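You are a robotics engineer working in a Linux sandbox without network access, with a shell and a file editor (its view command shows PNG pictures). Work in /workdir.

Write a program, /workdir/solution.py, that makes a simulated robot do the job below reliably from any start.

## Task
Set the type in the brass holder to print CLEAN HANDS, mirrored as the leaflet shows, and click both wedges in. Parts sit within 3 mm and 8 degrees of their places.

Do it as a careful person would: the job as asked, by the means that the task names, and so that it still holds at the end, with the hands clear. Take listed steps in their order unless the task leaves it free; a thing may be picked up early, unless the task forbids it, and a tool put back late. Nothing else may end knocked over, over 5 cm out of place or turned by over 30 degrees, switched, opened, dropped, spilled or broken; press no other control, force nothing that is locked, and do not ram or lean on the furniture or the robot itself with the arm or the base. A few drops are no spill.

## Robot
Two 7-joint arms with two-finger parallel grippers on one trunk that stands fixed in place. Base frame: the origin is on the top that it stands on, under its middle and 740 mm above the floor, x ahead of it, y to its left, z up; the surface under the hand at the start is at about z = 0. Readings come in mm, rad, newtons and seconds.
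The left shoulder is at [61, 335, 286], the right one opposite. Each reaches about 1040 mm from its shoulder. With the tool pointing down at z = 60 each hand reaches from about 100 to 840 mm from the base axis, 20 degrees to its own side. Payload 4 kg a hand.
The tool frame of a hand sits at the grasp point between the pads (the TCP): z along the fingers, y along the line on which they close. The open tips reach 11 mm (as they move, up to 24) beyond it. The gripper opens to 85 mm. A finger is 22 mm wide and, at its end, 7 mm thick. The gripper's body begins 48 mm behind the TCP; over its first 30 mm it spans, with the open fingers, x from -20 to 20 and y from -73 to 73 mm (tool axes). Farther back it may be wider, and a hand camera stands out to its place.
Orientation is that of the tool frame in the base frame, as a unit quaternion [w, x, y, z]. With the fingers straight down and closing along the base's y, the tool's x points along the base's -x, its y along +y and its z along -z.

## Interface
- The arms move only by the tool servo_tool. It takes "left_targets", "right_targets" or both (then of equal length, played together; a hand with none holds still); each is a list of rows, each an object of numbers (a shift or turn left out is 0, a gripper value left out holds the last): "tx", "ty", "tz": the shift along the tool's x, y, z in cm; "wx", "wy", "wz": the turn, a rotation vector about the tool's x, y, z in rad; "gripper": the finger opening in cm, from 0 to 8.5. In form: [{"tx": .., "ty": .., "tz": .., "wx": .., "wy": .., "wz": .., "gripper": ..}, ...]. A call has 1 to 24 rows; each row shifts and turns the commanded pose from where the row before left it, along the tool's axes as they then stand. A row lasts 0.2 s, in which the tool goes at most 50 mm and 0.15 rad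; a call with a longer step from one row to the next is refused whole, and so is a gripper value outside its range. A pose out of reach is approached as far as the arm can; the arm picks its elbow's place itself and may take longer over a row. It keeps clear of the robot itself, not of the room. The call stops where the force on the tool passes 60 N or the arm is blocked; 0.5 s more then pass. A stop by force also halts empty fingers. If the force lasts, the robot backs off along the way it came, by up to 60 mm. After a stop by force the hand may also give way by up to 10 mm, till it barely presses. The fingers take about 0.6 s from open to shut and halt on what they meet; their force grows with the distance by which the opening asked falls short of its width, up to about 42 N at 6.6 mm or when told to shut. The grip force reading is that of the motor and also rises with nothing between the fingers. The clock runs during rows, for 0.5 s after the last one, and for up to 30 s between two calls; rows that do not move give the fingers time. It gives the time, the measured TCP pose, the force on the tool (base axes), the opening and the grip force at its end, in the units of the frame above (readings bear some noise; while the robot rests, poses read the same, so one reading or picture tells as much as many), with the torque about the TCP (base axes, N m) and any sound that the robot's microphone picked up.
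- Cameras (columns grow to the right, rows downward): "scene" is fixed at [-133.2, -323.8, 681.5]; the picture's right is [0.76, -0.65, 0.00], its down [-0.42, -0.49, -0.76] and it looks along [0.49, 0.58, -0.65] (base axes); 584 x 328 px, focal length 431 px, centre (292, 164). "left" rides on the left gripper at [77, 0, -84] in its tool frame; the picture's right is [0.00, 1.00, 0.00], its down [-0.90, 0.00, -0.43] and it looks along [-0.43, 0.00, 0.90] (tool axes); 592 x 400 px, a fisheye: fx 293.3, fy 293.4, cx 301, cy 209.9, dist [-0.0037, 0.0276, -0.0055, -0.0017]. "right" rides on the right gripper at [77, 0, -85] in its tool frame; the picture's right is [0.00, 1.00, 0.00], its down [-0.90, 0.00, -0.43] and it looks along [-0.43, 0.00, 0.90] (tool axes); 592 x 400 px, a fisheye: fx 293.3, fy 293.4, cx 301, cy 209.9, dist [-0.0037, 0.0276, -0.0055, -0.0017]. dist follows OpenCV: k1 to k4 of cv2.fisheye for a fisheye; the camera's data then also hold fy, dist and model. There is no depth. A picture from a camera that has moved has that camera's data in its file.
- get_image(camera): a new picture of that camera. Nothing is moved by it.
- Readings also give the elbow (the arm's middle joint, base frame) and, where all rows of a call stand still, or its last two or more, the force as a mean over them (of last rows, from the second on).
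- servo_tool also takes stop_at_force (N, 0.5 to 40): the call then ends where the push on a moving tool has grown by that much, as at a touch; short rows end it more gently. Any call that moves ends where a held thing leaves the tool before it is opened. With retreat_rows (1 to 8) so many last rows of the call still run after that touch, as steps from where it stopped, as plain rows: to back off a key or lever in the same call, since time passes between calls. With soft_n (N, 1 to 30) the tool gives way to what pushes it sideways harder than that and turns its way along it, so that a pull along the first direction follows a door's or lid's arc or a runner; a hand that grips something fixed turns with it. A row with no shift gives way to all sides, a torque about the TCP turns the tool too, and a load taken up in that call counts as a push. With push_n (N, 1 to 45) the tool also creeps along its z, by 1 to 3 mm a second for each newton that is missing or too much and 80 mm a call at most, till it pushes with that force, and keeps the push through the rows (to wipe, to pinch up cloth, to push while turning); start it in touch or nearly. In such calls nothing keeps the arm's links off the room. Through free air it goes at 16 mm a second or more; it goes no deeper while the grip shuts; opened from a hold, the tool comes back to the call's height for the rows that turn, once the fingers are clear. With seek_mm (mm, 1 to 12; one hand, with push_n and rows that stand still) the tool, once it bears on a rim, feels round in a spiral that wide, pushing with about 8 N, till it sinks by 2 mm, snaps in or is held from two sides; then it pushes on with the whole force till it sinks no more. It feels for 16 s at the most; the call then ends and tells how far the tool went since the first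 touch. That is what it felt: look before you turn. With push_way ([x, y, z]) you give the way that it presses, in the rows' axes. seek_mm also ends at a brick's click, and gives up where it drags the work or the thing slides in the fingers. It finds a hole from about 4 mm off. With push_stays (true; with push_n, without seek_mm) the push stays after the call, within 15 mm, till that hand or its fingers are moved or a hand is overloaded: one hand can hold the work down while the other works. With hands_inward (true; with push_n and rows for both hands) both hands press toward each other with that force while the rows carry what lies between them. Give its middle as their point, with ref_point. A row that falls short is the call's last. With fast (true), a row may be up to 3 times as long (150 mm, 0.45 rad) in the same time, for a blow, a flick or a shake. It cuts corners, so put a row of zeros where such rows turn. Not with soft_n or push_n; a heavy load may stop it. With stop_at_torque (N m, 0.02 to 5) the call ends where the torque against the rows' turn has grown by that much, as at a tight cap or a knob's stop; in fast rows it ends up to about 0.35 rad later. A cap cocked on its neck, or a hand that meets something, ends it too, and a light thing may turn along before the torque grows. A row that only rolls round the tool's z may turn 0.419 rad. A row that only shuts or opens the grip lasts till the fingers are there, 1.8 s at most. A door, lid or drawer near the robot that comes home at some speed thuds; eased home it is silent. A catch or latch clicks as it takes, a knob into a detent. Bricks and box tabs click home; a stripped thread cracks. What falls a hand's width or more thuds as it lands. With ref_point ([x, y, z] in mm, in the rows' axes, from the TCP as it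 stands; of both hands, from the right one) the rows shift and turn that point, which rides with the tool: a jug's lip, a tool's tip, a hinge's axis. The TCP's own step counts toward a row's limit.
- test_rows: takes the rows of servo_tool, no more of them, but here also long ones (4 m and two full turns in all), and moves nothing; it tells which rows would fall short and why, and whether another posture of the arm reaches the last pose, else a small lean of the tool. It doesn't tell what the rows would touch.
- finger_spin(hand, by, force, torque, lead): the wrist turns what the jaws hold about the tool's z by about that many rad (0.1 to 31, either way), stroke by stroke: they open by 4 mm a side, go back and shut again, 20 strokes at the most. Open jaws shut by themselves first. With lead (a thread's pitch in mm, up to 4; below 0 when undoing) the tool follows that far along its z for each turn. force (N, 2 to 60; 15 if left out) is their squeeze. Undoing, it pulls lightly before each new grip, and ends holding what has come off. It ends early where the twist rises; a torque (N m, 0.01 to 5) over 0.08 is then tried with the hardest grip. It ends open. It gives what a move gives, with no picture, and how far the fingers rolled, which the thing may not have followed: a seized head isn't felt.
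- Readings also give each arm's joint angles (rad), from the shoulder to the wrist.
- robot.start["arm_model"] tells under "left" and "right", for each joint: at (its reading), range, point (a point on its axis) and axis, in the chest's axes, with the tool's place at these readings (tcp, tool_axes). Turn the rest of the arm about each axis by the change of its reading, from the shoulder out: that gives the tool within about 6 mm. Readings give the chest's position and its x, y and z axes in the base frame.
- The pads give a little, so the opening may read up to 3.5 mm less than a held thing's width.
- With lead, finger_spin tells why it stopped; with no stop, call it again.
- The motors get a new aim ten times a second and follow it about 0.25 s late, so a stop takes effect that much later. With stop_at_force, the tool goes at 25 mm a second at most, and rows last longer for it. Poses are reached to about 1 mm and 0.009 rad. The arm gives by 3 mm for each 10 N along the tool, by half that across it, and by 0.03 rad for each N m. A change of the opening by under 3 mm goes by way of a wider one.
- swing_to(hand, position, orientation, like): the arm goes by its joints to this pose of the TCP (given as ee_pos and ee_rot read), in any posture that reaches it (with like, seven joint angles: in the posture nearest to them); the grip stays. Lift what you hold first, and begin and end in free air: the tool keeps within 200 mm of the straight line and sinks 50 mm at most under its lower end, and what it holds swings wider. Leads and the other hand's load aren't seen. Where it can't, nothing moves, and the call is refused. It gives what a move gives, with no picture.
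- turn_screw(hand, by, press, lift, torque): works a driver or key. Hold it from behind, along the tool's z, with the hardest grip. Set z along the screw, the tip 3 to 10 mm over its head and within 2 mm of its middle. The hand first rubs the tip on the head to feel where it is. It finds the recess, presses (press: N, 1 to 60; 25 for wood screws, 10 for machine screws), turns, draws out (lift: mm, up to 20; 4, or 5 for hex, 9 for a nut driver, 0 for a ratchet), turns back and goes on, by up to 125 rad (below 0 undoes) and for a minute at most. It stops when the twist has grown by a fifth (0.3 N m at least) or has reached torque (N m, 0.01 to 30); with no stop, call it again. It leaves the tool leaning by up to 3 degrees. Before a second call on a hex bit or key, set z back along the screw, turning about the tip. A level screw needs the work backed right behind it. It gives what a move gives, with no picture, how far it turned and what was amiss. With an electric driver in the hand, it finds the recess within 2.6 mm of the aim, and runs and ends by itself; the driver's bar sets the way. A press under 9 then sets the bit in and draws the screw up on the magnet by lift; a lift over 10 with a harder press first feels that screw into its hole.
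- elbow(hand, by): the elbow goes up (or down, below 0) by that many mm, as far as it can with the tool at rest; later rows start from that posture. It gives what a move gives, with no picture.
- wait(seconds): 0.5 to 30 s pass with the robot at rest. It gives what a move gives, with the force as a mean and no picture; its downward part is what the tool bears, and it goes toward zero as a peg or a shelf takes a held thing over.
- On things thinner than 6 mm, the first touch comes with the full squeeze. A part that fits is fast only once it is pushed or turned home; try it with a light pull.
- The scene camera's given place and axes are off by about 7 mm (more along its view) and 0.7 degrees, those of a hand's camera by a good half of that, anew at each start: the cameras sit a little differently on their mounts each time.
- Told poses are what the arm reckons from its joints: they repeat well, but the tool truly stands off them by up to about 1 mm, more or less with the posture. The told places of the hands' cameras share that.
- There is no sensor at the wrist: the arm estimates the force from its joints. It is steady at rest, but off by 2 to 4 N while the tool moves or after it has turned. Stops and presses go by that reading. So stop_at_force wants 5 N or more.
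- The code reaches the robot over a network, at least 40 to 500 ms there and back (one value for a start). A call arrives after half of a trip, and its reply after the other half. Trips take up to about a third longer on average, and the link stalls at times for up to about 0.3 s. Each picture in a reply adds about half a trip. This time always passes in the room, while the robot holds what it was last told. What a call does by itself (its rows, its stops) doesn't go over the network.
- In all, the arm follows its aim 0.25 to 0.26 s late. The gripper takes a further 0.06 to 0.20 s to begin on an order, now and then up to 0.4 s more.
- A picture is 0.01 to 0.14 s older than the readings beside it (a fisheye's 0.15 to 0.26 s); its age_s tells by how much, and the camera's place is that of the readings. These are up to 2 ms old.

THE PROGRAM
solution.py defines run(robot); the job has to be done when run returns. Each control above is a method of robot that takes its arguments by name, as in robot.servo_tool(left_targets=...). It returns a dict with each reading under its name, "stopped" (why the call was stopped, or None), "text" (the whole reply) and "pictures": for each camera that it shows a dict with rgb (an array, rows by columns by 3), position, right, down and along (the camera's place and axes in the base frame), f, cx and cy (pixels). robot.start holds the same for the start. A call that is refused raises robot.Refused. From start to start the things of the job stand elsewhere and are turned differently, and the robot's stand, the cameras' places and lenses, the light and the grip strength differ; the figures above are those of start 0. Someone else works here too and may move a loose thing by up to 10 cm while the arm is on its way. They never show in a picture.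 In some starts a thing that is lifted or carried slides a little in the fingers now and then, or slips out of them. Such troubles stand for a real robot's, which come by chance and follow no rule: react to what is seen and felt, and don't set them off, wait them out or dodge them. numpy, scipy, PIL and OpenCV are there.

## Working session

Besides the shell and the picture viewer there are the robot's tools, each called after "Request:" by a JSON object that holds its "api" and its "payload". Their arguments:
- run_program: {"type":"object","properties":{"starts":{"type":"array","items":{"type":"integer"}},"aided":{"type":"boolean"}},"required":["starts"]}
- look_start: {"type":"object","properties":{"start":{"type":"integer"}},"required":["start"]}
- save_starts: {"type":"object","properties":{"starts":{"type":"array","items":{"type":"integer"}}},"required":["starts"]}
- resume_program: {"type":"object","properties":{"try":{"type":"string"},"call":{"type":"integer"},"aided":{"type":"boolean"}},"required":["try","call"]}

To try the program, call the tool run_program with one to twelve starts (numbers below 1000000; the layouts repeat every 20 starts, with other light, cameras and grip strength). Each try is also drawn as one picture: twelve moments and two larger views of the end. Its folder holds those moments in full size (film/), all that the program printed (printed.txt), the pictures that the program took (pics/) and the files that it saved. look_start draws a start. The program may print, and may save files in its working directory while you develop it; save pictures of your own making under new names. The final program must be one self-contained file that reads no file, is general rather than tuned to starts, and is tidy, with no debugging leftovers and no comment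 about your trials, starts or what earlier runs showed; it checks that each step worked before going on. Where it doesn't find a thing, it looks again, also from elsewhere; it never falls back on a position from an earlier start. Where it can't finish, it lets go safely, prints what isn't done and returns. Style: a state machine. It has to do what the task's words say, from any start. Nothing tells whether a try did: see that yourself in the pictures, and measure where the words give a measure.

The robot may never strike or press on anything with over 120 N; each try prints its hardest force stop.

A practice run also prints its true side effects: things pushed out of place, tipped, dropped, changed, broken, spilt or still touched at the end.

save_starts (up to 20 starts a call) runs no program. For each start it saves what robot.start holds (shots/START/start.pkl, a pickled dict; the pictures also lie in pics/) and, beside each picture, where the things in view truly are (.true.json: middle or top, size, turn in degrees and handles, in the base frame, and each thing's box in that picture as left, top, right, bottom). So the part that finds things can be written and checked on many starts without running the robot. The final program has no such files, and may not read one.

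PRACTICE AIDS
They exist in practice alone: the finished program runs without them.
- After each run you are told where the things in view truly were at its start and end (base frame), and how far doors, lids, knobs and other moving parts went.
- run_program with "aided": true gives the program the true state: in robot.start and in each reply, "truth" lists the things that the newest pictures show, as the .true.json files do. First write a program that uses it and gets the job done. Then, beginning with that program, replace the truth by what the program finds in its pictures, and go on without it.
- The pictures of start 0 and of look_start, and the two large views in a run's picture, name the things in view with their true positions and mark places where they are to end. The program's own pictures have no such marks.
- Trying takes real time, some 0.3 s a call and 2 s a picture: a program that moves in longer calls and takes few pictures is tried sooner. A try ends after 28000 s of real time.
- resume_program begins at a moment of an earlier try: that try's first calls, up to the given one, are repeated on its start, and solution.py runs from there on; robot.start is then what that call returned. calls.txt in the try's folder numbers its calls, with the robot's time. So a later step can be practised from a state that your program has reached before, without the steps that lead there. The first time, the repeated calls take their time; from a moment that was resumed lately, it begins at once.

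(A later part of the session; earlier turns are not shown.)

```bash
cd /workdir && cat src/f_plan.py
```

```text
# ---------------------------------------------------------------- keeping clear, and choosing grips

CRUISE = 47.0           # nothing on the bench is as high as this
GRIP_DEPTH = {"block": 11.0, "wedge": 7.5}


@functools.cache
def hand_points(opening):
    clouds = []
    for low, high in hand_boxes(opening):
        counts = np.ceil((high - low) / (5 if high[2] > -10 else 15)).astype(int) + 1
        points = grid(*map(np.linspace, low, high, counts))
        clouds.append(points[((points == low) | (points == high)).any(1)])
    return np.vstack(clouds)


HAND_CORNERS = np.vstack([grid(*zip(low, high)) for low, high in hand_boxes(OPEN - 13)])


def lowest_point(tool):
    return carry(tool, HAND_CORNERS)[:, 2].min()


def hover(tool, load=None, spare=0.0):
    """The pose straight over this one in which the hand and its load clear all on the bench."""
    lowest = lowest_point(tool)
    if load is not None:
        lowest = min(lowest, carry(tool @ load, corners_of(HALF["block"]))[:, 2].min())
    return raised(tool, max(0.0, CRUISE + spare - lowest))


def holds_for(kind, pose, rest):
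    """Ways (grip, opening) to hold a part now at this pose so that it can be set down in that rest, best first."""
    holds = []
    for axis, sign, pitch in itertools.product(np.argsort(np.abs(pose[2, :3]))[:2], (1, -1), span(50, 10)):
        across = sign * pose[:3, axis]
        ahead = np.cross(across, (0, 0, -1)) / norm(across[:2])
        frame = pose.copy()
        frame[:3, :3] = np.array([ahead, across, np.cross(ahead, across)]).T
        frame = inverse(pose) @ frame @ turn(y=pitch)
        last_across, last_along = (rest @ frame)[2, 1:3]
        if abs(last_across) > 0.1 or last_along > -0.62:
            continue
        width = 2 * HALF[kind][axis]
        for depth, aside, spare in itertools.product((1, -2, -5), (0, 5, -5), (13, 8)):
            tool = frame @ shift(aside, 0, depth - tip_reach(width))
            if lowest_point(rest @ tool) > 2.2 - resting_height(kind, rest):
                cost = abs(pitch) / 10 - 4 * last_along + abs(aside) - depth / 2 - spare
                cost += 60 * abs(across[2]) + 15 * (axis == 2)
                holds.append((cost, inverse(tool), width + spare))
    return [hold[1:] for hold in sorted(holds, key=lambda hold: hold[0])]


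@dataclass
class Plan:
    arm: Arm
    part: Part
    grip: np.ndarray            # the part's pose in the tool frame
    goal: np.ndarray = None     # where it is set down on the mat; None if it goes into the holder
    opening: float = OPEN

    def tool_at(self, part_pose):
        return part_pose @ inverse(self.grip)

    @property
    def width(self):
        return 2 * HALF[self.part.kind][np.abs(self.grip[1, :3]).argmax()]


class Planner:
    def __init__(self, scene, arms):
        self.scene, self.arms = scene, arms
        self.barred = []    # (arm, tool pose) that did not work out

    def leaflet_gap(self, points):
        return (self.scene.leaflet_foot + LEAFLET_LEAN * points[:, 2] - points[:, 0]).min()

    def post_gap(self, points):
        """The distance from the robot's middle post and from the arms' pillars."""
        radius = norm(points[:, :2] - MAST[0], axis=1)
        gaps = [np.maximum(radius - MAST[1], points[:, 2] - MAST[2]), radius - 55]
        gaps += [norm(points[:, :2] - arm.shoulder[:2], axis=1) - 55 for arm in self.arms]
        return np.min(gaps)

    def clearance(self, tool, opening, beside=None):
        """The least gap between the hand and all else but the one part."""
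        points = carry(tool, hand_points(opening))
        sides = self.scene.mat_half[0] + 160 - np.abs(points[:, 1] - self.scene.mat[1, 3]).max()
        gap = min(self.leaflet_gap(points) - 3, self.post_gap(points) - 3, sides, 12.0)
        low = points[points[:, 2] < CRUISE]
        if len(low):
            floor = np.where(self.scene.on_mat(low) > -4, MAT_TOP, 0.0)
            holder = box_distance(carry(inverse(self.scene.holder), low) + (0, 0, HOLDER_HALF[2]), HOLDER_HALF)
            gap = min(gap, 2 * (low[:, 2] - floor).min(), 2 * holder.min())
            for part, pose, half in self.scene.boxes():
                if part is not beside and norm(place_of(pose) - place_of(tool)) < 220:
                    gap = min(gap, box_distance(carry(inverse(pose), low), half).min())
        return gap

    def shuts_freely(self, plan, tool, part):
        """Whether the fingers meet nothing but that part as they shut."""
        return self.clearance(tool, plan.width - 3, part) > 0

    def tries_at(self, part):
        return sum(norm(place_of(pose)[:2] - part.place[:2]) < 20 for _, pose in self.barred)

    def reaches(self, arm, tool):
        barred = any(arm is other and norm(place_of(tool)[:2] - place_of(pose)[:2]) < 12
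                     and norm(rotation_vector(inverse(pose) @ tool)) < 12 for other, pose in self.barred)
        return not barred and arm.reaches(tool) and arm.reaches(hover(tool, spare=25))

    def route(self, arm, start, goal, load=None):
        """Poses that lead from start to a goal in free air, over and round all in the way."""
        poses = [hover(start, load)]
        for pose in arm.sweep(poses[0], goal)[:-1]:
            pose = hover(pose, load)
            if self.scene.mat is not None:
                pose[0, 3] -= max(0, 8 - self.leaflet_gap(carry(pose, hand_points(OPEN))))
            for _ in range(20):
                if self.post_gap(carry(pose, hand_points(OPEN))) < 6:
                    pose[0, 3] += 5
            poses.append(pose)
        return poses[int(poses[0][2, 3] - start[2, 3] < 2):] + [goal]

    def effort(self, arm, start, goal):
        return norm(place_of(goal) - place_of(start)) / 6 + abs(arm.posture(goal)[1] - arm.posture(start)[1]) / 2

    def slot_plans(self, part, pose, slot, arms):
        """The plans, as (cost, plan), that take a part standing at that pose straight into its place."""
        half = HALF[part.kind]
        # The pads stand back from the side that will meet the neighbour in the row.
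        reach = shift(12.4 - half[0], 0, half[2] - GRIP_DEPTH[part.kind] + tip_reach(18))
        flips = (0, 180) if part.name in SAME_UPSIDE_DOWN else (0,)
        for arm, flip, yaw, opening in itertools.product(arms, flips, (0, 180), (OPEN, 26.0)):
            turned = Part(part.kind, pose @ turn(z=flip), part.name)
            plan = Plan(arm, turned, inverse(reach @ turn(z=yaw) @ DOWN), opening=opening)
            pick, put = plan.tool_at(turned.pose), plan.tool_at(slot)
            if self.reaches(arm, pick) and self.reaches(arm, put) and self.post_gap(carry(put, hand_points(OPEN))) > 0:
                gap = self.clearance(pick, opening, part)
                cost = self.effort(arm, arm.aim, pick) + self.effort(arm, pick, put) - 25 * min(gap, 7) - 8 * opening
                if gap > 2.5 and self.shuts_freely(plan, pick, part):
                    yield cost, plan

    def to_slot(self, part, slot, arms):
        """The best plan that takes a part straight into its place, or None."""
        plans = self.slot_plans(part, part.pose, slot, arms) if part.standing and part.name else ()
        return min(plans, key=lambda entry: entry[0], default=(0, None))[1]

    def to_press(self, wedge, arms):
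        """The arm, and its pose in the holder's frame, that puts the shut fingertips on a seated wedge."""
        for arm, yaw in itertools.product(arms, sorted((0, 180), key=lambda yaw: -(
                self.scene.holder @ turn(z=yaw) @ DOWN)[:3, 0] @ arms[0].aim[:3, 0])):
            tips = wedge.pose @ shift(8, 0, HALF["wedge"][2] + tip_reach(0)) @ turn(z=yaw) @ DOWN
            tool = self.scene.holder @ tips
            if self.reaches(arm, tool) and self.post_gap(carry(tool, hand_points(OPEN))) > 0:
                return arm, tips
        raise Setback("a wedge is out of reach")

    def free_spots(self, part):
        """Roomy places on the mat other than the part's own, the nearest first."""
        scene = self.scene
        spots = carry(scene.mat, grid(span(scene.mat_half[0], 20), span(scene.mat_half[1], 20), [0]))
        gaps = [scene.on_mat(spots) + 10, scene.off_holder(spots), scene.leaflet_foot - spots[:, 0] - 20,
                norm(spots[:, :2] - MAST[0], axis=1) - 180]
        gaps += [norm(spots[:, :2] - other.place[:2], axis=1) - 8 for other in scene.loose if other is not part]
        room = np.min(gaps, 0)
        distance = norm(spots[:, :2] - part.place[:2], axis=1)
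        chosen = []
        for i in np.argsort(distance - 4 * np.minimum(room, 60)):
            if room[i] > 36 and distance[i] > 25 and all(norm(spots[i] - other) > 35 for other in chosen):
                chosen.append(spots[i])
        return chosen

    def takes(self, part, pose, holds, arms):
        """Plans for those of the holds in which an arm can take the part at that pose."""
        for grip, opening in holds:
            tool = pose @ inverse(grip)
            able = sorted((arm for arm in arms if arm.reaches(tool)), key=lambda arm: self.effort(arm, arm.aim, tool))
            if able and self.clearance(tool, opening, part) > 3.5:
                plans = [Plan(arm, part, grip, opening=opening) for arm in able if self.reaches(arm, tool)]
                yield from (plan for plan in plans if self.shuts_freely(plan, tool, part))

    def with_goal(self, plan, rest, spots, slot=None):
        """Completes a plan with a spot and yaw for setting the part down, from which it can go on toward the slot."""
        arm, part = plan.arm, plan.part
        start = plan.tool_at(part.pose)
        uprights = holds_for(part.kind, rest, RESTS[0])[:6] if abs(rest[2, 2]) < 0.5 else []

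        def leads_on(goal):
            if uprights:
                return any(self.takes(part, goal, uprights, [arm]))
            return slot is None or rest[2, 2] < 0 or any(self.slot_plans(part, goal, slot, self.arms))

        for spot in spots:
            goals = raised(poses_round(spot, 0, 1, np.arange(0, 360, 20)) @ rest, resting_height(part.kind, rest))
            goals = [goal for goal in goals if arm.reaches(plan.tool_at(goal))]
            for goal in sorted(goals, key=lambda goal: self.effort(arm, start, plan.tool_at(goal))):
                tool = plan.tool_at(goal)
                if self.reaches(arm, tool) and leads_on(goal) and self.clearance(tool, plan.opening, part) > 4:
                    return replace(plan, goal=goal)
        return None

    def to_mat(self, part, slot, arms):
        """A plan that sets the part down on a free spot, as near to upright as one move can get it."""
        spots = self.free_spots(part)
        for rest in sorted(RESTS, key=lambda rest: -round(rest[2, 2])):
            for plan in itertools.islice(self.takes(part, part.pose, holds_for(part.kind, part.pose, rest), arms), 6):
                plan = self.with_goal(plan, rest, spots, slot)
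                if plan:
                    return plan
        return None

    def viewpoints(self, arm, place, height, count):
        """Up to count poses, from well apart, in which the arm's camera sees the place."""
        usable = []
        for yaw in np.arange(0, 360, 30):
            for back, lean in itertools.product((10, 45) if height < 70 else (55, 10), ((0, 0), (0, 15), (0, -15), (15, 0), (-15, 0))):
                tool = hover(tool_pose(np.append(place[:2], 20), yaw, lean) @ shift(-back, 0, -height))
                if self.reaches(arm, tool) and self.clearance(tool, WIDE if height > 70 else OPEN) > 6:
                    usable.append((arm.posture(tool)[1], tool))
                    break
        now = arm.posture(arm.aim)[1]
        chosen = []
        for roll, tool in sorted(usable, key=lambda entry: abs(entry[0] - now)):
            if all(abs(wrap(roll - other)) > 80 for other, _ in chosen):
                chosen.append((roll, tool))
        chosen = sorted(chosen[:count], key=lambda entry: entry[0])
        if chosen and abs(chosen[-1][0] - now) < abs(chosen[0][0] - now):
            chosen.reverse()
        return [tool for _, tool in chosen]
```

```bash
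cd /workdir && cat src/a_geometry.py src/e_arm.py
```

```text
"""Sets CLEAN HANDS, mirrored, in the brass type holder and locks both rows with their wedges.

Lengths are in mm, angles in degrees, poses are 4 x 4 matrices in the base frame.
"""
import functools
import itertools
import re
from dataclasses import dataclass, replace

import cv2
import numpy as np
from scipy import ndimage
from scipy.optimize import least_squares
from scipy.spatial.transform import Rotation

# ---------------------------------------------------------------- the kit

MAT_TOP = 6.0
HOLDER_HALF = np.array([66.0, 39.0, 8.0])   # x runs toward the blue dots, y toward the first row
HOLDER_TOP = MAT_TOP + 16.0
SLOT_HALF = np.array([55.1, 9.6])
SLOT_DEPTH = 10.0
SLOT_FLOOR = HOLDER_TOP - SLOT_DEPTH
SLOT_Y = (20.0, -20.0)
DOT_X = 60.7
HALF = {"block": np.array([8.0, 9.0, 12.0]), "wedge": np.array([6.0, 9.0, 10.0])}
PAD_HALF = np.array([7.5, 8.5])
WOOD_TOP, PAD_TOP, GLYPH_MID = 8.0, 10.5, 11.25

# As the leaflet shows them, from the holder's plain end to the dots.
ROWS = (("heart", "N", "A", "E", "L", "C", "wedge"), ("S", "D", "N", "A", "H", "heart", "wedge"))
SAME_UPSIDE_DOWN = ("H", "N", "S", "wedge")


# ---------------------------------------------------------------- poses

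def shift(x=0.0, y=0.0, z=0.0):
    pose = np.tile(np.eye(4), np.broadcast(x, y, z).shape + (1, 1))
    pose[..., 0, 3], pose[..., 1, 3], pose[..., 2, 3] = x, y, z
    return pose


def turn(x=0.0, y=0.0, z=0.0):
    """The turn by a rotation vector."""
    vector = np.stack(np.broadcast_arrays(x, y, z), -1).astype(float)
    pose = np.tile(np.eye(4), vector.shape[:-1] + (1, 1))
    matrices = Rotation.from_rotvec(vector.reshape(-1, 3), degrees=True).as_matrix()
    pose[..., :3, :3] = matrices.reshape(vector.shape[:-1] + (3, 3))
    return pose


def place_of(pose):
    return pose[..., :3, 3]


def moved_to(pose, place):
    pose = pose.copy()
    pose[..., :3, 3] = place
    return pose


def raised(pose, height):
    return shift(z=height) @ pose


def rotation_vector(pose):
    return Rotation.from_matrix(pose[:3, :3]).as_rotvec(degrees=True)


def heading(vector):
    return np.degrees(np.arctan2(vector[1], vector[0]))


def wrap(angle):
    return (angle + 180.0) % 360.0 - 180.0


def carry(pose, points):
    """Points given in the frame of one pose (or of each of many), in the outer frame."""
    return points @ np.swapaxes(pose[..., :3, :3], -1, -2) + pose[..., None, :3, 3]


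def grid(*axes):
    return np.stack(np.meshgrid(*axes, indexing="ij"), -1).reshape(-1, len(axes))


def span(reach, step):
    count = int(reach / step)
    return np.arange(-count, count + 1) * float(step)


def corners_of(half):
    return grid(*zip(-half, half))


def box_distance(points, half):
    """Signed distance of points from a box about the origin."""
    beyond = np.abs(points) - half
    return np.linalg.norm(np.maximum(beyond, 0), axis=-1) + np.minimum(beyond.max(-1), 0)


inverse = np.linalg.inv
norm = np.linalg.norm


# ---------------------------------------------------------------- the hand's shape

def tip_reach(opening):
    """How far the fingertips stand beyond the TCP; they swing on links 57 mm long."""
    return 24.0 - 57.0 + np.sqrt(57.0 ** 2 - (opening / 2 - 6.3) ** 2)


def hand_boxes(opening):
    """The hand as boxes (least corner, greatest corner) in the tool frame."""
    inner, tip = opening / 2, tip_reach(opening)
    finger = [((-11, inner, tip - 38), (11, inner + 7.5, tip)),
              ((-8, inner + 7, tip - 22), (8, inner + 13, tip - 5)),
              ((-14, inner + 3, tip - 40), (14, inner + 20, tip - 22)),
              ((-20, inner, tip - 58), (20, inner + 32, tip - 38)),
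              ((-20, 10, -80), (20, 73, tip - 58))]
    mirrored = [((a[0], -b[1], a[2]), (b[0], -a[1], b[2])) for a, b in finger]
    body = [((-20, -40, -80), (20, 40, -48)), ((-40, -42, -170), (40, 42, -76)),
            ((-56, -20, -120), (-35, 20, -78)), ((55, -19, -114), (98, 19, -78)),
            ((30, -49, -172), (80, 49, -128)), ((-46, -46, -330), (46, 46, -170))]
    return np.array(finger + mirrored + body, float)


# ---------------------------------------------------------------- the arms

DOWN = turn(y=180)                      # fingers down, closing along y
UPPER_ARM, FOREARM, WRIST_TO_TCP = 421.0, 314.0, 310.0
WRIST_RANGE = (256.0, 715.0)            # the wrist's distance from the shoulder
OPEN, WIDE = 31.0, 85.0


class Setback(Exception):
    """A step did not work out; the state machine looks again and goes on from there."""


def tool_pose(place, yaw, tilt=(0.0, 0.0)):
    return shift(*place) @ turn(*tilt) @ turn(z=yaw) @ DOWN


def yaw_and_tilt(tool):
    axis = np.cross((0, 0, -1), tool[:3, 2])[:2]
    tilt = axis / max(norm(axis), 1e-9) * np.degrees(np.arccos(np.clip(-tool[2, 2], -1, 1)))
    return heading((turn(*-tilt) @ tool @ DOWN)[:3, 0]), tilt


def rows_between(start, poses, stride):
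    """Servo rows that lead through the poses, none longer than stride."""
    rows = []
    for pose in poses:
        way, spin = place_of(pose) - place_of(start), rotation_vector(inverse(start) @ pose)
        count = int(max(1, np.ceil(norm(way) / stride), np.ceil(norm(spin) / (8.3 * max(1, stride / 50)))))
        for i in range(count):
            step = (start @ turn(*spin * i / count))[:3, :3].T @ way / count
            values = np.r_[step / 10, np.radians(spin / count)].tolist()
            rows.append(dict(zip(("tx", "ty", "tz", "wx", "wy", "wz"), values)))
        start = pose
    return rows


class Arm:
    def __init__(self, robot, side):
        self.robot, self.side = robot, side
        self.sign = 1 if side == "left" else -1
        points = np.array(robot.start["arm_model"][side]["point"])
        self.shoulder = robot.start["chest position"] + np.append(points[0, :2], points[1, 2])
        self.home = tool_pose((380, self.sign * 400, 260), -90)
        self.correction = np.eye(4)     # the camera's true place on its mount
        self.load = None                # the held part's pose in the tool frame
        self.clicks = 0                 # catches heard to take, less those heard to let go
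        self.read(robot.start)
        self.aim = self.tool            # the pose that the next rows start from, as best known

    def read(self, reply):
        w, x, y, z = reply[self.side + "_ee_rot"]
        self.tool = shift(*reply[self.side + "_ee_pos"])
        self.tool[:3, :3] = Rotation.from_quat((x, y, z, w)).as_matrix()
        self.opening = reply[self.side + "_width"]
        self.elbow = np.array(reply[self.side + "_elbow"])
        heard = " ".join(re.findall("heard:(.*)", reply["text"]))
        self.clicks += heard.count("snap") + heard.count("click") - heard.count("pop")
        return "the part slipped out" if self.lost_load else reply["stopped"]

    @property
    def lost_load(self):
        return self.load is not None and self.opening < 6

    def servo(self, rows, **options):
        return self.read(self.robot.servo_tool(**{self.side + "_targets": rows}, **options))

    def follow(self, poses, opening=None, stride=48.0, rest=0, **options):
        """Moves through the poses; gives the reason if the arm was stopped on the way."""
        rows = rows_between(self.aim, poses, stride) + [{"tz": 0.0}] * rest
        if opening is not None and abs(opening - self.opening) > 2:
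            rows[0] = dict(rows[0], gripper=opening / 10)
        for first in range(0, len(rows), 24):
            stopped = self.servo(rows[first:first + 24], **options)
            if stopped:
                self.aim = self.tool
                return stopped
        goal, short = poses[-1], len(poses) < 3 and norm(place_of(poses[-1]) - place_of(self.aim)) < 45
        missed = place_of(self.tool) - place_of(goal)
        # The arm's sag stays much the same over a short move, while its scatter is new each time.
        halfway = goal @ turn(*rotation_vector(inverse(goal) @ self.tool) / 2)
        self.aim = shift(*missed / 2) @ halfway if short and norm(missed) < 3 else self.tool
        return "the arm fell short" if norm(missed) > 7 else None

    def move(self, *poses, **options):
        stopped = self.follow(poses, **options)
        if stopped:
            raise Setback(stopped)

    def grip(self, opening):
        self.servo([{"gripper": opening / 10}])

    def elbow_strays(self, goal):
        """Whether the elbow, if it keeps its outward lean, would stand far out to the side at that pose."""
        now, then = (np.radians(heading(self.wrist(tool))) for tool in (self.tool, goal))
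        lean = self.sign * (self.elbow - self.shoulder)[:2] @ (-np.sin(now), np.cos(now))
        return lean > 60 and lean * np.cos(then) + self.sign * UPPER_ARM / 2 * np.sin(then) > 130

    def raise_elbow(self):
        self.read(self.robot.elbow(hand=self.side, by=200))
        self.aim = self.tool

    def can_follow(self, poses):
        reply = self.robot.test_rows(**{self.side + "_targets": rows_between(self.aim, poses, 4000.0)})
        return "would fall short" not in reply["text"]

    def unfold(self):
        """Swings to the home pose, elbow up, which is the posture that all plans assume."""
        x, y, z, w = Rotation.from_matrix(self.home[:3, :3]).as_quat()
        self.read(self.robot.swing_to(hand=self.side, position=place_of(self.home).tolist(), orientation=[w, x, y, z],
                                      like=[0, 0.3, 0, 1.9, 0, 0.9, -1.57 * self.sign]))
        self.aim = self.tool

    def look(self):
        picture = self.robot.get_image(camera=self.side)["pictures"][self.side]
        return View(picture, self.tool, self.opening, self.load, self.correction)

    def wrist(self, tool):
        return place_of(tool) - WRIST_TO_TCP * tool[:3, 2] - self.shoulder

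    def posture(self, tool):
        """The wrist's bend, and its roll from -360 to 0, with the elbow up."""
        wrist = self.wrist(tool)
        distance = norm(wrist)
        along = np.clip((distance ** 2 + UPPER_ARM ** 2 - FOREARM ** 2) / (2 * distance), 0, UPPER_ARM)
        up = np.cross(np.cross(wrist, (0, 0, 1)), wrist)
        forearm = wrist - wrist * along / distance - up / norm(up) * np.sqrt(UPPER_ARM ** 2 - along ** 2)
        forearm = tool[:3, :3].T @ forearm / norm(forearm)
        return np.degrees(np.arccos(forearm[2])), heading(-forearm) % 360 - 360

    def reaches(self, tool):
        """Whether the pose is well within the joints' ranges, and clear of the other hand at its home."""
        wrist = self.wrist(tool)
        if not (WRIST_RANGE[0] < norm(wrist) < WRIST_RANGE[1] and norm(wrist[:2]) > 130 and abs(heading(wrist)) < 115):
            return False
        bend, roll = self.posture(tool)
        return 15 < bend < 110 and -340 < roll < -20 and self.sign * (tool[1, 3] + self.home[1, 3]) > 160

    def sweep(self, start, goal):
        """Poses from start to goal on a straight line, turning the way that the wrist's roll allows."""
        (yaw, tilt), (last_yaw, last_tilt) = yaw_and_tilt(start), yaw_and_tilt(goal)
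        bearing = heading(self.wrist(start))
        swing = heading(self.wrist(goal)) - bearing
        roll = self.posture(goal)[1] - self.posture(start)[1]
        roll += wrap(last_yaw - yaw - swing - roll)
        way = place_of(goal) - place_of(start)
        count = int(max(norm(way) / 44, (abs(roll + swing) + norm(last_tilt - tilt)) / 7.5)) + 1
        poses = []
        for share in np.arange(1, count) / count:
            pose = tool_pose(place_of(start) + share * way, 0, tilt + share * (last_tilt - tilt))
            wrist = self.wrist(pose)
            needed = np.sqrt(max(WRIST_RANGE[0] ** 2 - wrist[2] ** 2, 130.0 ** 2))
            pose[:2, 3] += wrist[:2] * max(0, needed / norm(wrist[:2]) - 1)
            poses.append(pose @ turn(z=-(yaw + heading(wrist) - bearing + share * roll)))
        return poses + [goal]
```

```bash
cd /workdir && cat src/d_scene.py; cat dev/hook.py; cat dev/sum.sh; cat dev/lib.py; cat dev/jl.py
```

```text
# ---------------------------------------------------------------- what is where

# Standing, on two of its sides, upside down, and on the other two sides.
RESTS = (np.eye(4), turn(x=90), turn(y=90), turn(x=180), turn(x=-90), turn(y=-90))
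LEVEL = np.array([1, 1, 0, 0, 0, 3.0])                      # spreads of a search that keeps a part level
LEAFLET_LEAN = 0.5      # the leaflet leans back from just behind the mat by so much for each mm of height
MAST = (np.zeros(2), 90.0, 120.0)                           # the robot's middle post: axis, radius, height


@dataclass(eq=False)
class Part:
    kind: str
    pose: np.ndarray
    name: str = None        # the glyph or "wedge"; None for a block whose face is not read yet
    match: float = 0.0
    closely_seen: bool = False

    @property
    def place(self):
        return place_of(self.pose)

    @property
    def standing(self):
        return self.pose[2, 2] > 0.985


def resting_height(kind, rest):
    return np.abs(rest[2, :3]) @ HALF[kind]


def read_block(view, poses):
    """The standing block, among and near these poses, whose face reads best."""
    scores = view.glyph_match(poses)
    found = []
    for column in np.argsort(-scores.max(0))[:3]:
        score = part_score([view], "block", GLYPHS[column])
        pose, _ = refine(score, poses[scores[:, column].argmax()], 0.7 * LEVEL, rounds=7, count=56)
        found.append(Part("block", pose, GLYPHS[column], float(view.glyph_match(pose[None])[0, column])))
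    return max(found, key=lambda part: part.match)


def measure_held(view, part):
    """The held part's pose in the tool frame, where it may have slid, and how well it shows."""
    score = part_score([view], part.kind, part.name, masked=False)
    x, z, pitch = grid(span(6, 1.5), span(6, 1.5) + 3, span(30, 5)).T
    slid = view.tool @ shift(x, 0, z) @ moved_to(np.eye(4), place_of(view.load)) @ turn(y=pitch) @ moved_to(view.load, 0)
    slid = slid[(score(slid) - 4e-4 * (x ** 2 + z ** 2) - 4e-5 * pitch ** 2).argmax()]
    (pose, match), (other, other_match) = (
        refine(score, start, [1.2, 0.5, 1.0, 0.5, 3, 1], view.tool, stiffness=4e-3)
        for start in (view.tool @ view.load, slid))
    if other_match > match + 0.04:
        pose, match = other, other_match
    return inverse(view.tool) @ pose, match


class Scene:
    def __init__(self):
        self.mat, self.mat_half = None, None
        self.holder = None
        self.loose = []
        self.seated = []    # parts in the holder; their poses are in its frame
        self.hints = []     # (match, place) where a picture may show a part

    def find_mat(self, views):
        self.mat, self.mat_half = top_view(views, lambda view: (view.pink < 0.17) & (view.blue < 0.3), MAT_TOP)
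        return self.mat_half[1] > 100

    def find_holder(self, views):
        """Finds the holder anywhere, roughly, by its brass."""
        pose, half = top_view(views, lambda view: (np.abs(view.pink - 0.26) < 0.1) & (view.blue < -0.1), HOLDER_TOP)
        found = np.abs(half - HOLDER_HALF[:2]).max() < 20
        if found:
            self.holder = pose
        return found

    def orient_holder(self, views):
        """Turns the holder's frame so that its x runs toward the dots."""
        def dots(pose):
            around = [carry(pose, grid(DOT_X + span(2, 1), y + span(2, 1), [0])) for y in SLOT_Y]
            return sum(sample(view.blue, view.project(points)).mean() for view in views for points in around)

        self.holder = max((self.holder, self.holder @ turn(z=180)), key=dots)

    def track_holder(self, views, reach=6):
        """Measures the holder afresh near its last place; False if it isn't there."""
        pose, match = fit_holder(views, self.holder, reach, contents=self.seated)
        if norm(place_of(pose - self.holder)) > 3:
            pose, match = fit_holder(views, pose, reach, contents=self.seated)
        found = match > 0.48 and border_match(views, pose) > 0.4
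        if found:
            self.holder = pose
        return found

    def on_mat(self, place):
        """How far a place lies inside the mat's edge."""
        return -box_distance(carry(inverse(self.mat), np.atleast_2d(place))[:, :2], self.mat_half)

    def off_holder(self, place):
        return box_distance(carry(inverse(self.holder), np.atleast_2d(place))[:, :2], HOLDER_HALF[:2])

    @property
    def leaflet_foot(self):
        return self.mat[0, 3] + self.mat_half[1] + 8

    def floors(self, place):
        """The heights at which something near this place may rest."""
        inside, apart = self.on_mat(place)[0], self.off_holder(place)[0]
        on_type = any(norm((self.holder @ part.pose)[:2, 3] - place[:2]) < 25 for part in self.seated)
        return [height for height, possible in (
            (MAT_TOP, inside > -14 and apart > -10), (0.0, inside < 14 and apart > -10),
            (SLOT_FLOOR, apart < 0), (HOLDER_TOP, apart < 10), (SLOT_FLOOR + 24, on_type)) if possible]

    def within_bench(self, place):
        return (self.on_mat(place)[0] > -130 and 60 < place[0] < self.leaflet_foot + 5
                and norm(place[:2] - MAST[0]) > MAST[1] - 15)

    def boxes(self):
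        """Every known part as (part, pose, half sizes)."""
        return ([(part, part.pose, HALF[part.kind]) for part in self.loose]
                + [(part, self.holder @ part.pose, HALF[part.kind]) for part in self.seated])

    def explains(self, view, colour, pixel):
        boxes = [(pose, half + 2.5) for _, pose, half in self.boxes()]
        if colour == "blue":
            boxes += [(self.holder @ shift(DOT_X, y), np.array([6.0, 6.0, 1.0])) for y in SLOT_Y]
        if colour == "wood":
            boxes.append((self.holder @ shift(z=-HOLDER_HALF[2]), HOLDER_HALF + 5))
        return any(view.covers(pose, half, pixel) for pose, half in boxes)

    def scan(self, views, farthest=400.0):
        """Adds the parts that the views show and that are not known yet."""
        seeds = []
        for view in views:
            for colour, pixel, area in view.patches():
                place = view.point_at(pixel, 22.0)
                distance = norm(place - place_of(view.eye))
                least = {"pink": 8, "blue": 60, "wood": 120}[colour]
                size = area * (distance / view.focal[0]) ** 2
                if least < size < 1200 and distance < farthest and self.within_bench(place):
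                    seeds.append((colour == "wood", -area, len(seeds), colour, view, pixel, place))
        tried = []
        for *_, colour, view, pixel, place in sorted(seeds):
            if self.explains(view, colour, pixel) or sum(norm(place - other) < 10 for other in tried) > 1:
                continue
            tried.append(place)
            part = self.identify(views, view, colour, pixel)
            if part is None or any(norm(part.place - place_of(pose)) < 11 for _, pose, _ in self.boxes()):
                continue
            if part.match > (0.52 if colour == "wood" else 0.45):
                self.loose.append(part)
            elif part.match > 0.33:
                self.hints.append((part.match, part.place))

    def forget_missing(self, views, farthest):
        """Strikes out the loose parts that the views should show and do not."""
        for part in list(self.loose):
            near = best_views(views, part.place)
            if near and norm(part.place - place_of(near[0].eye)) < farthest:
                poses = shift(*grid(span(3, 1), span(3, 1), [0]).T) @ part.pose
                if max(likeness([view], part.kind, poses).max() for view in near) < 0.45:
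                    self.loose.remove(part)

    def remeasure(self, part, view):
        """Measures a standing part afresh in a close view; False if it doesn't stand there."""
        poses = poses_round(part.place, 4.5, 1.5, heading(part.pose[:3, 0]) + np.arange(0, 360, 7.5))
        if part.kind == "block":
            found = read_block(view, poses)
        else:
            pose = poses[likeness([view], "wedge", poses, 2.0).argmax()]
            pose, match = refine(part_score([view], "wedge", None), pose, 0.7 * LEVEL)
            found = Part("wedge", pose, "wedge", match)
        if found.match < (0.8 if part.kind == "block" else 0.68) or likeness([view], part.kind, found.pose[None])[0] < 0.5:
            return False
        part.pose, part.name, part.match, part.closely_seen = found.pose, found.name, found.match, True
        return True

    def identify(self, views, view, colour, pixel):
        """The part that best explains a coloured patch, or None."""
        kind = "wedge" if colour == "blue" else "block"
        place = view.point_at(pixel, 22.0)
        views = best_views(views, place)
        if not views:
            return None
        floors = self.floors(place)
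        upright, fit = None, 0.0
        if colour == "pink":
            readings = []
            for floor in floors:
                faces = poses_round(view.point_at(pixel, floor + 12 + PAD_TOP), 4.5, 1.5, np.arange(0, 360, 10))
                part = read_block(view, raised(faces, -PAD_TOP))
                part.pose, _ = refine(part_score(views, kind, part.name), part.pose, 0.5 * LEVEL, rounds=6, count=56)
                readings.append((part, likeness(views, kind, part.pose[None])[0]))
            upright, fit = max(readings, key=lambda reading: reading[0].match + reading[1])
            if upright.match > 0.85 and fit > 0.68 and len(views) > 1:
                return upright
        fits = []
        for rest, floor in itertools.product(RESTS[kind == "block":4], floors):
            height = resting_height(kind, rest)
            anchor = np.array([0, 0, PAD_TOP - 1 if colour == "pink" else 0.0])
            anchor_height = floor + height + rest[2, :3] @ anchor
            middle = view.point_at(pixel, anchor_height + (height / 2 if abs(rest[2, 2]) < 0.5 else 0))
            poses = poses_round(np.append(middle[:2], anchor_height), 6, 2, np.arange(0, 360, 12)) @ rest @ shift(*-anchor)
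            pose = poses[likeness(views, kind, poses, 2.0).argmax()]
            fits.append(refine(part_score(views, kind, None), pose, 1.2 * LEVEL, rounds=8, count=70))
        pose, match = max(fits, key=lambda entry: entry[1])
        if upright and upright.match > 0.75 and fit > match - 0.05:
            return upright
        if len(views) > 1 and (len(floors) > 1 or match < 0.6):     # it may lean on something
            leaning = [refine(part_score(views, kind, None), start, [2, 2, 2.5, 14, 14, 8], rounds=16, count=140)
                       for start, _ in sorted(fits, key=lambda entry: -entry[1])[:3]]
            other, other_match = max(leaning, key=lambda entry: entry[1])
            if other_match > max(match + 0.08, 0.6):
                pose, match = other, other_match
        return Part(kind, pose, "wedge" if kind == "wedge" else None, match)


import pickle as _pk, time as _tm
np.set_printoptions(suppress=True,linewidth=200)
import builtins as _bi
def print(*a):
    with open('log.txt','a') as f: _bi.print(*a,file=f)
    if str(a[0]).startswith(('Setback','Not done','The ','>>')): _bi.print(*a)
_n=[0]; _truth=[None]; _job=[None]
def _show(T): return np.round(np.r_[place_of(T),rotation_vector(T)],1)
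def _name(t):
    n=t['name'].split()
    return 'heart' if n[0]=='heart' else 'wedge' if n[1]=='wedge' else 'holder' if 'holder' in n else 'mat' if 'mat' in n else n[1].upper()
def _look(self):
    rep=self.robot.get_image(camera=self.side); pic=rep['pictures'][self.side]; _truth[0]=rep.get('truth'); j=_job[0]
    _pk.dump(dict(pic=pic,tool=self.tool,opening=self.opening,corr=self.correction,cam=self.side,truth=rep.get('truth'),tag=j._state,holder=j.scene.holder,mat=(j.scene.mat,j.scene.mat_half),
      loose=[(p.kind,p.pose,p.name) for p in j.scene.loose],seated=[(p.kind,p.pose,p.name) for p in j.scene.seated],
      plan=j.plan and (j.plan.part.kind,j.plan.part.name,j.plan.grip,j.plan.part.pose),holding=self.load is not None,load=self.load),open(f'v_{_n[0]:03d}.pkl','wb'))
    print('    pic',_n[0],self.side,j._state); _n[0]+=1
    return View(pic,self.tool,self.opening,self.load,self.correction)
Arm.look=_look
_read=Arm.read
def _rd(self,reply):
    r=_read(self,reply); self._t=reply['time']; self.force=np.array(reply[self.side+'_wrist_force']); self.joints=np.degrees(reply[self.side+'_joint angles']); self._el=np.round(reply[self.side+'_elbow']).astype(int)
    extra=[l for l in reply['text'].split('\n') if l.strip() and not l.startswith(('left_','right_','time','chest','truth','left joints','right joints'))]
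    if extra and reply['time']>0: print('    !!',self.side,reply['time'],' | '.join(extra)[:330])
    return r
Arm.read=_rd
_follow=Arm.follow
def _fl(self,poses,**k):
    r=_follow(self,poses,**k); g=poses[-1]
    print('    mv',self.side[0],round(self._t,1),place_of(g).round(1),'e',(place_of(self.tool)-place_of(g)).round(1),rotation_vector(self.tool@inverse(g)).round(1),'F',self.force.round(),'w',self.opening,*(('j',self.joints.round().astype(int),np.round(self.posture(self.tool)),'el',self._el) if len(poses)>2 else ()))
    return r
Arm.follow=_fl
_can=Arm.can_follow
def _cf(self,poses):
    r=_can(self,poses)
    if not r:
        kept = poses
        print('    TEST',self.side,_show(self.aim),_show(poses[-1]),self.joints.round(),self.robot.test_rows(**{self.side + "_targets": rows_between(self.aim, kept, 4000.0)})['text'][:600])
    return r
Arm.can_follow=_cf
_mh=measure_held
def measure_held(view,part):
    grip=view.load; r=_mh(view,part); d=r[0]@inverse(grip)
    print('    held d',(place_of(r[0])-place_of(grip)).round(2),rotation_vector(d).round(1),'match',round(r[1],2),'holder',_show(_job[0].scene.holder)); _near(place_of(view.tool@r[0]))
    return r
def _near(p):
    if _truth[0]:
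        t=min(_truth[0],key=lambda t:norm(p-t['centre'])); print('      truth',_name(t),t['centre'],t['yaw'],t['tilt'],'est-true',(p-t['centre']).round(1))
def _wrap(nm):
    f=getattr(Job,nm)
    def g(self,*a):
        _job[0]=self; self._state=nm; p=self.part; t=_tm.process_time()
        _save(self,nm); print('STATE',nm,'call',_calls[0],'t',round(self.arm._t),len(self.scene.seated),p and (p.name,p.place.round().tolist()))
        r=f(self,*a); t=_tm.process_time()-t
        if t>3: print('    cpu',round(t,1))
        if nm in('survey','search','recover','relocate') and self.scene.mat is not None:
            print('    mat',_show(self.scene.mat),self.scene.mat_half.round(),'holder',_show(self.scene.holder),[_show(a.correction) for a in self.arms])
            print('    loose',[(p.name,p.place.round().astype(int).tolist(),round(p.match,2)) for p in self.scene.loose],'hints',[(round(m,2),p.round().tolist()) for m,p in self.scene.hints])
        if nm in('approach','examine') and self.part: print('    part',self.part.name,_show(self.part.pose),round(self.part.match,2)); _near(self.part.place)
        return r
    g.__name__=nm; setattr(Job,nm,g)
for _s in ('begin survey choose approach examine grasp set_down bring insert lock verify finish search recover inspect give_up put_aside relocate').split():
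    if hasattr(Job,_s): _wrap(_s)

_sh=Job.shows
def _shw(self,view,seat):
    r=_sh(self,view,seat); part=Part(seat.kind,self.scene.holder@seat.pose); seen=bool(best_views([view], part.place + (0, 0, 10)))
    if seen and (not r or self._state=='verify'): print('    shows',r,seat.name,self.scene.remeasure(part,view),part.name,round(part.match,2),_show(inverse(self.scene.holder@seat.pose)@part.pose))
    return r
Job.shows=_shw
_re=Arm.raise_elbow
def _rel(self):
    a=self.elbow; t=self.tool; _re(self); print('    ELBOW',self.side,a.round(),self.elbow.round(),(place_of(self.tool)-place_of(t)).round(1))
Arm.raise_elbow=_rel
import os as _os
_calls=[0]
class _Robot:
    def __init__(s,r): s._r=r; s.start=r.start; s.Refused=r.Refused
    def __getattr__(s,k):
        f=getattr(s._r,k)
        def g(*a,**kw):
            _calls[0]+=1; return f(*a,**kw)
        return g
class _P(_pk.Pickler):
    def persistent_id(s,o):
        if isinstance(o,_Robot): return 'robot'
        if isinstance(o,type) and globals().get(o.__name__) is o and o.__name__ in('Job','Arm','Scene','Planner','Plan','Part','Seat'): return o.__name__
        if isinstance(o,itertools.cycle): return 'cycle'
        if isinstance(o,View) or callable(o) and hasattr(o,'__self__') and isinstance(o.__self__,Job): return 'none'
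def _save(job,nm):
    with open(f'job_{_calls[0]:04d}.pkl','wb') as f: _P(f).dump((job,nm))
_mk=eval(open('/workdir/dev/monkey.txt').read()) if _os.path.exists('/workdir/dev/monkey.txt') else None
if _mk:
    _rng=np.random.default_rng(); _sv=Arm.servo; _left=dict(_mk)
    def _servo(self,rows,**k):
        j=_job[0]
        if self.load is not None and not self.lost_load and j._state=='bring' and _left['n']>0:
            T=self.aim; near=[]
            for i,r in enumerate(rows):
                T=T@shift(*[10*r.get(a,0) for a in('tx','ty','tz')])@turn(*[np.degrees(r.get(a,0)) for a in('wx','wy','wz')])
                if j.scene.off_holder(place_of(T))[0]<_mk['near']: near.append(i)
            if near and _rng.random()<_mk['p']:
                i=int(_rng.choice(near)); rows=[dict(r) for r in rows]+[{'tz':0.}]*max(0,i+6-len(rows)); rows[i]['gripper']=2.4; rows[i+3]['gripper']=0; _left['n']-=1
                print('>> monkey drop',j.seat.name,len(j.scene.seated),'call',_calls[0])
        return _sv(self,rows,**k)
    Arm.servo=_servo
    _gr=Job.grasp
    def _grasp(self):
        if _left.get('h',0)>0 and _rng.random()<.2:
            _left['h']-=1; a=_rng.uniform(0,6.28); d=_rng.uniform(8,100); self.scene.holder=shift(d*np.cos(a),d*np.sin(a))@self.scene.holder@turn(z=_rng.uniform(-15,15)); print('>> monkey holder',_show(self.scene.holder))
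        return _gr(self)
    Job.grasp=_grasp
def run(robot):
    r=_Robot(robot); txt=open('/workdir/dev/resume.txt').read().split() if _os.path.exists('/workdir/dev/resume.txt') else []
    if txt and robot.start['time']>0:
        class U(_pk.Unpickler):
            def persistent_load(s,k): return r if k=='robot' else None if k=='none' else itertools.cycle(SWEEPS[1:]+SWEEPS[:1]) if k=='cycle' else globals()[k]
        job,nm=U(open(f'/workdir/runs/{txt[0]}/job_{int(txt[1]):04d}.pkl','rb')).load(); _calls[0]=int(txt[1]); _job[0]=job
        if len(txt)>2: exec(open("/workdir/dev/"+txt[2]).read(),dict(globals(),job=job,robot=r)); 
        if len(txt)>3: nm=txt[3]
        if nm!='stop': job.first=getattr(job,nm); job.run()
    else: Job(r).run()
#!/bin/sh
for r in "$@"; do echo "== $r"; grep -E "Setback|!!|ELBOW|TEST|shows False|STATE (examine|search|recover|relocate|put_aside|set_down|finish)|Not done|type is set|Error|Traceback|loose" /workdir/runs/$r/log.txt | grep -v "heard: snap$" | cut -c1-${W:-220}; grep -c "heard: snap" /workdir/runs/$r/log.txt; done
import sys,pickle,time,glob
for f in sorted(glob.glob('/workdir/src/[a-g]*.py')): exec(compile(open(f).read(),f,'exec'))
def q2T(p,q):
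    T=np.eye(4); T[:3,:3]=Rotation.from_quat([q[1],q[2],q[3],q[0]]).as_matrix(); T[:3,3]=p; return T
def load(d,i): return pickle.load(open(f'/workdir/runs/{d}/shot_{i:03d}.pkl','rb'))
def view(d,i,corr=np.eye(4)):
    s=load(d,i); h=s['cam']; v=View(s['pic'],q2T(s[h+'_ee_pos'],s[h+'_ee_rot']),s[h+'_width'],None,corr); v.rgb=s['pic']['rgb']; v.truth=s.get('truth'); v.s=s; return v
def draw(v,items,centre=None,r=45,S=300,text=''):
    if centre is None: im=v.rgb.copy(); k=S/592; o=np.zeros(2); im=cv2.resize(im,None,fx=k,fy=k,interpolation=cv2.INTER_CUBIC)
    else:
        o=np.round(v.project(np.array(centre,float)))-r; k=S/(2*r)
        im=cv2.warpAffine(v.rgb,np.float32([[1,0,-o[0]],[0,1,-o[1]]]),(2*r,2*r))
        im=np.clip(im.astype(float)*230/max(1,np.percentile(im,99)),0,255).astype(np.uint8); im=cv2.resize(im,(S,S),interpolation=cv2.INTER_CUBIC)
    im=im[:,:,::-1].copy()
    for kind,T in items:
        o_=OUTLINES[kind]; eye=carry(inverse(T),place_of(v.eye)[None])[0]
        for P,F in zip(o_.points,o_.faces):
            if (F@(eye-P[3])).max()>0:
                for u in (v.project(carry(T,P))-o+.5)*k-.5: cv2.circle(im,tuple(np.round(u*16).astype(int)),16,(0,255,255),-1,cv2.LINE_AA,4)
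    cv2.putText(im,text,(3,14),0,.45,(255,255,255),1); return im
def sheet(ims,cols,name='/tmp/a.png'):
    ims=list(ims)
    while len(ims)%cols: ims.append(ims[0]*0)
    cv2.imwrite(name,np.vstack([np.hstack(ims[i:i+cols]) for i in range(0,len(ims),cols)]))
def show(T): return np.round(np.r_[place_of(T),rotation_vector(T)],2)
np.set_printoptions(suppress=True,linewidth=200)
def name(t):
    n=t['name'].split()
    return 'heart' if n[0]=='heart' else 'wedge' if n[1]=='wedge' else 'holder' if 'holder' in n else n[1].upper()
def compare(parts,truth):
    seen=set()
    for p in parts:
        t=min(truth,key=lambda t:norm(p.place[:2]-t['centre'][:2])); d=p.place-t['centre']; seen.add(id(t))
        dy=wrap(heading(p.pose[:3,0])-t['yaw']); dy=(dy+90)%180-90 if p.name in SAME_UPSIDE_DOWN else dy
        bad=norm(d)>4 or (p.standing and (p.name!=name(t) or abs(dy)>6)) or p.standing!=(t['tilt']<10)
        print('  ','BAD' if bad else '   ',p.name,name(t),p.place.round(),d.round(1),round(dy,1) if p.standing else 'lying',t['tilt'],round(p.match,2))
    for t in truth:
        if id(t) not in seen: print('   MISSED',t)
def legibility(views,poses): return np.mean([v.glyph_match(poses) for v in views],0)
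def vload(d,i,corr=None):
    s=pickle.load(open(f'/workdir/runs/{d}/v_{i:03d}.pkl','rb')); v=View(s['pic'],s['tool'],s['opening'],s.get('load'),s['corr'] if corr is None else corr); v.rgb=s['pic']['rgb']; v.s=s; v.truth=s['truth']; return v
def vscene(v):
    S=Scene(); s=v.s; S.mat,S.mat_half=s['mat']; S.holder=s['holder']; S.loose=[Part(*a) for a in s['loose']]; S.seated=[Part(*a) for a in s['seated']]; return S
exec(open('/workdir/dev/lib.py').read())
class U(pickle.Unpickler):
    def persistent_load(s,k): return None if k in('robot','none') else itertools.cycle(SWEEPS) if k=='cycle' else globals()[k]
def jload(d,c): return U(open(f'/workdir/runs/{d}/job_{c:04d}.pkl','rb')).load()
```

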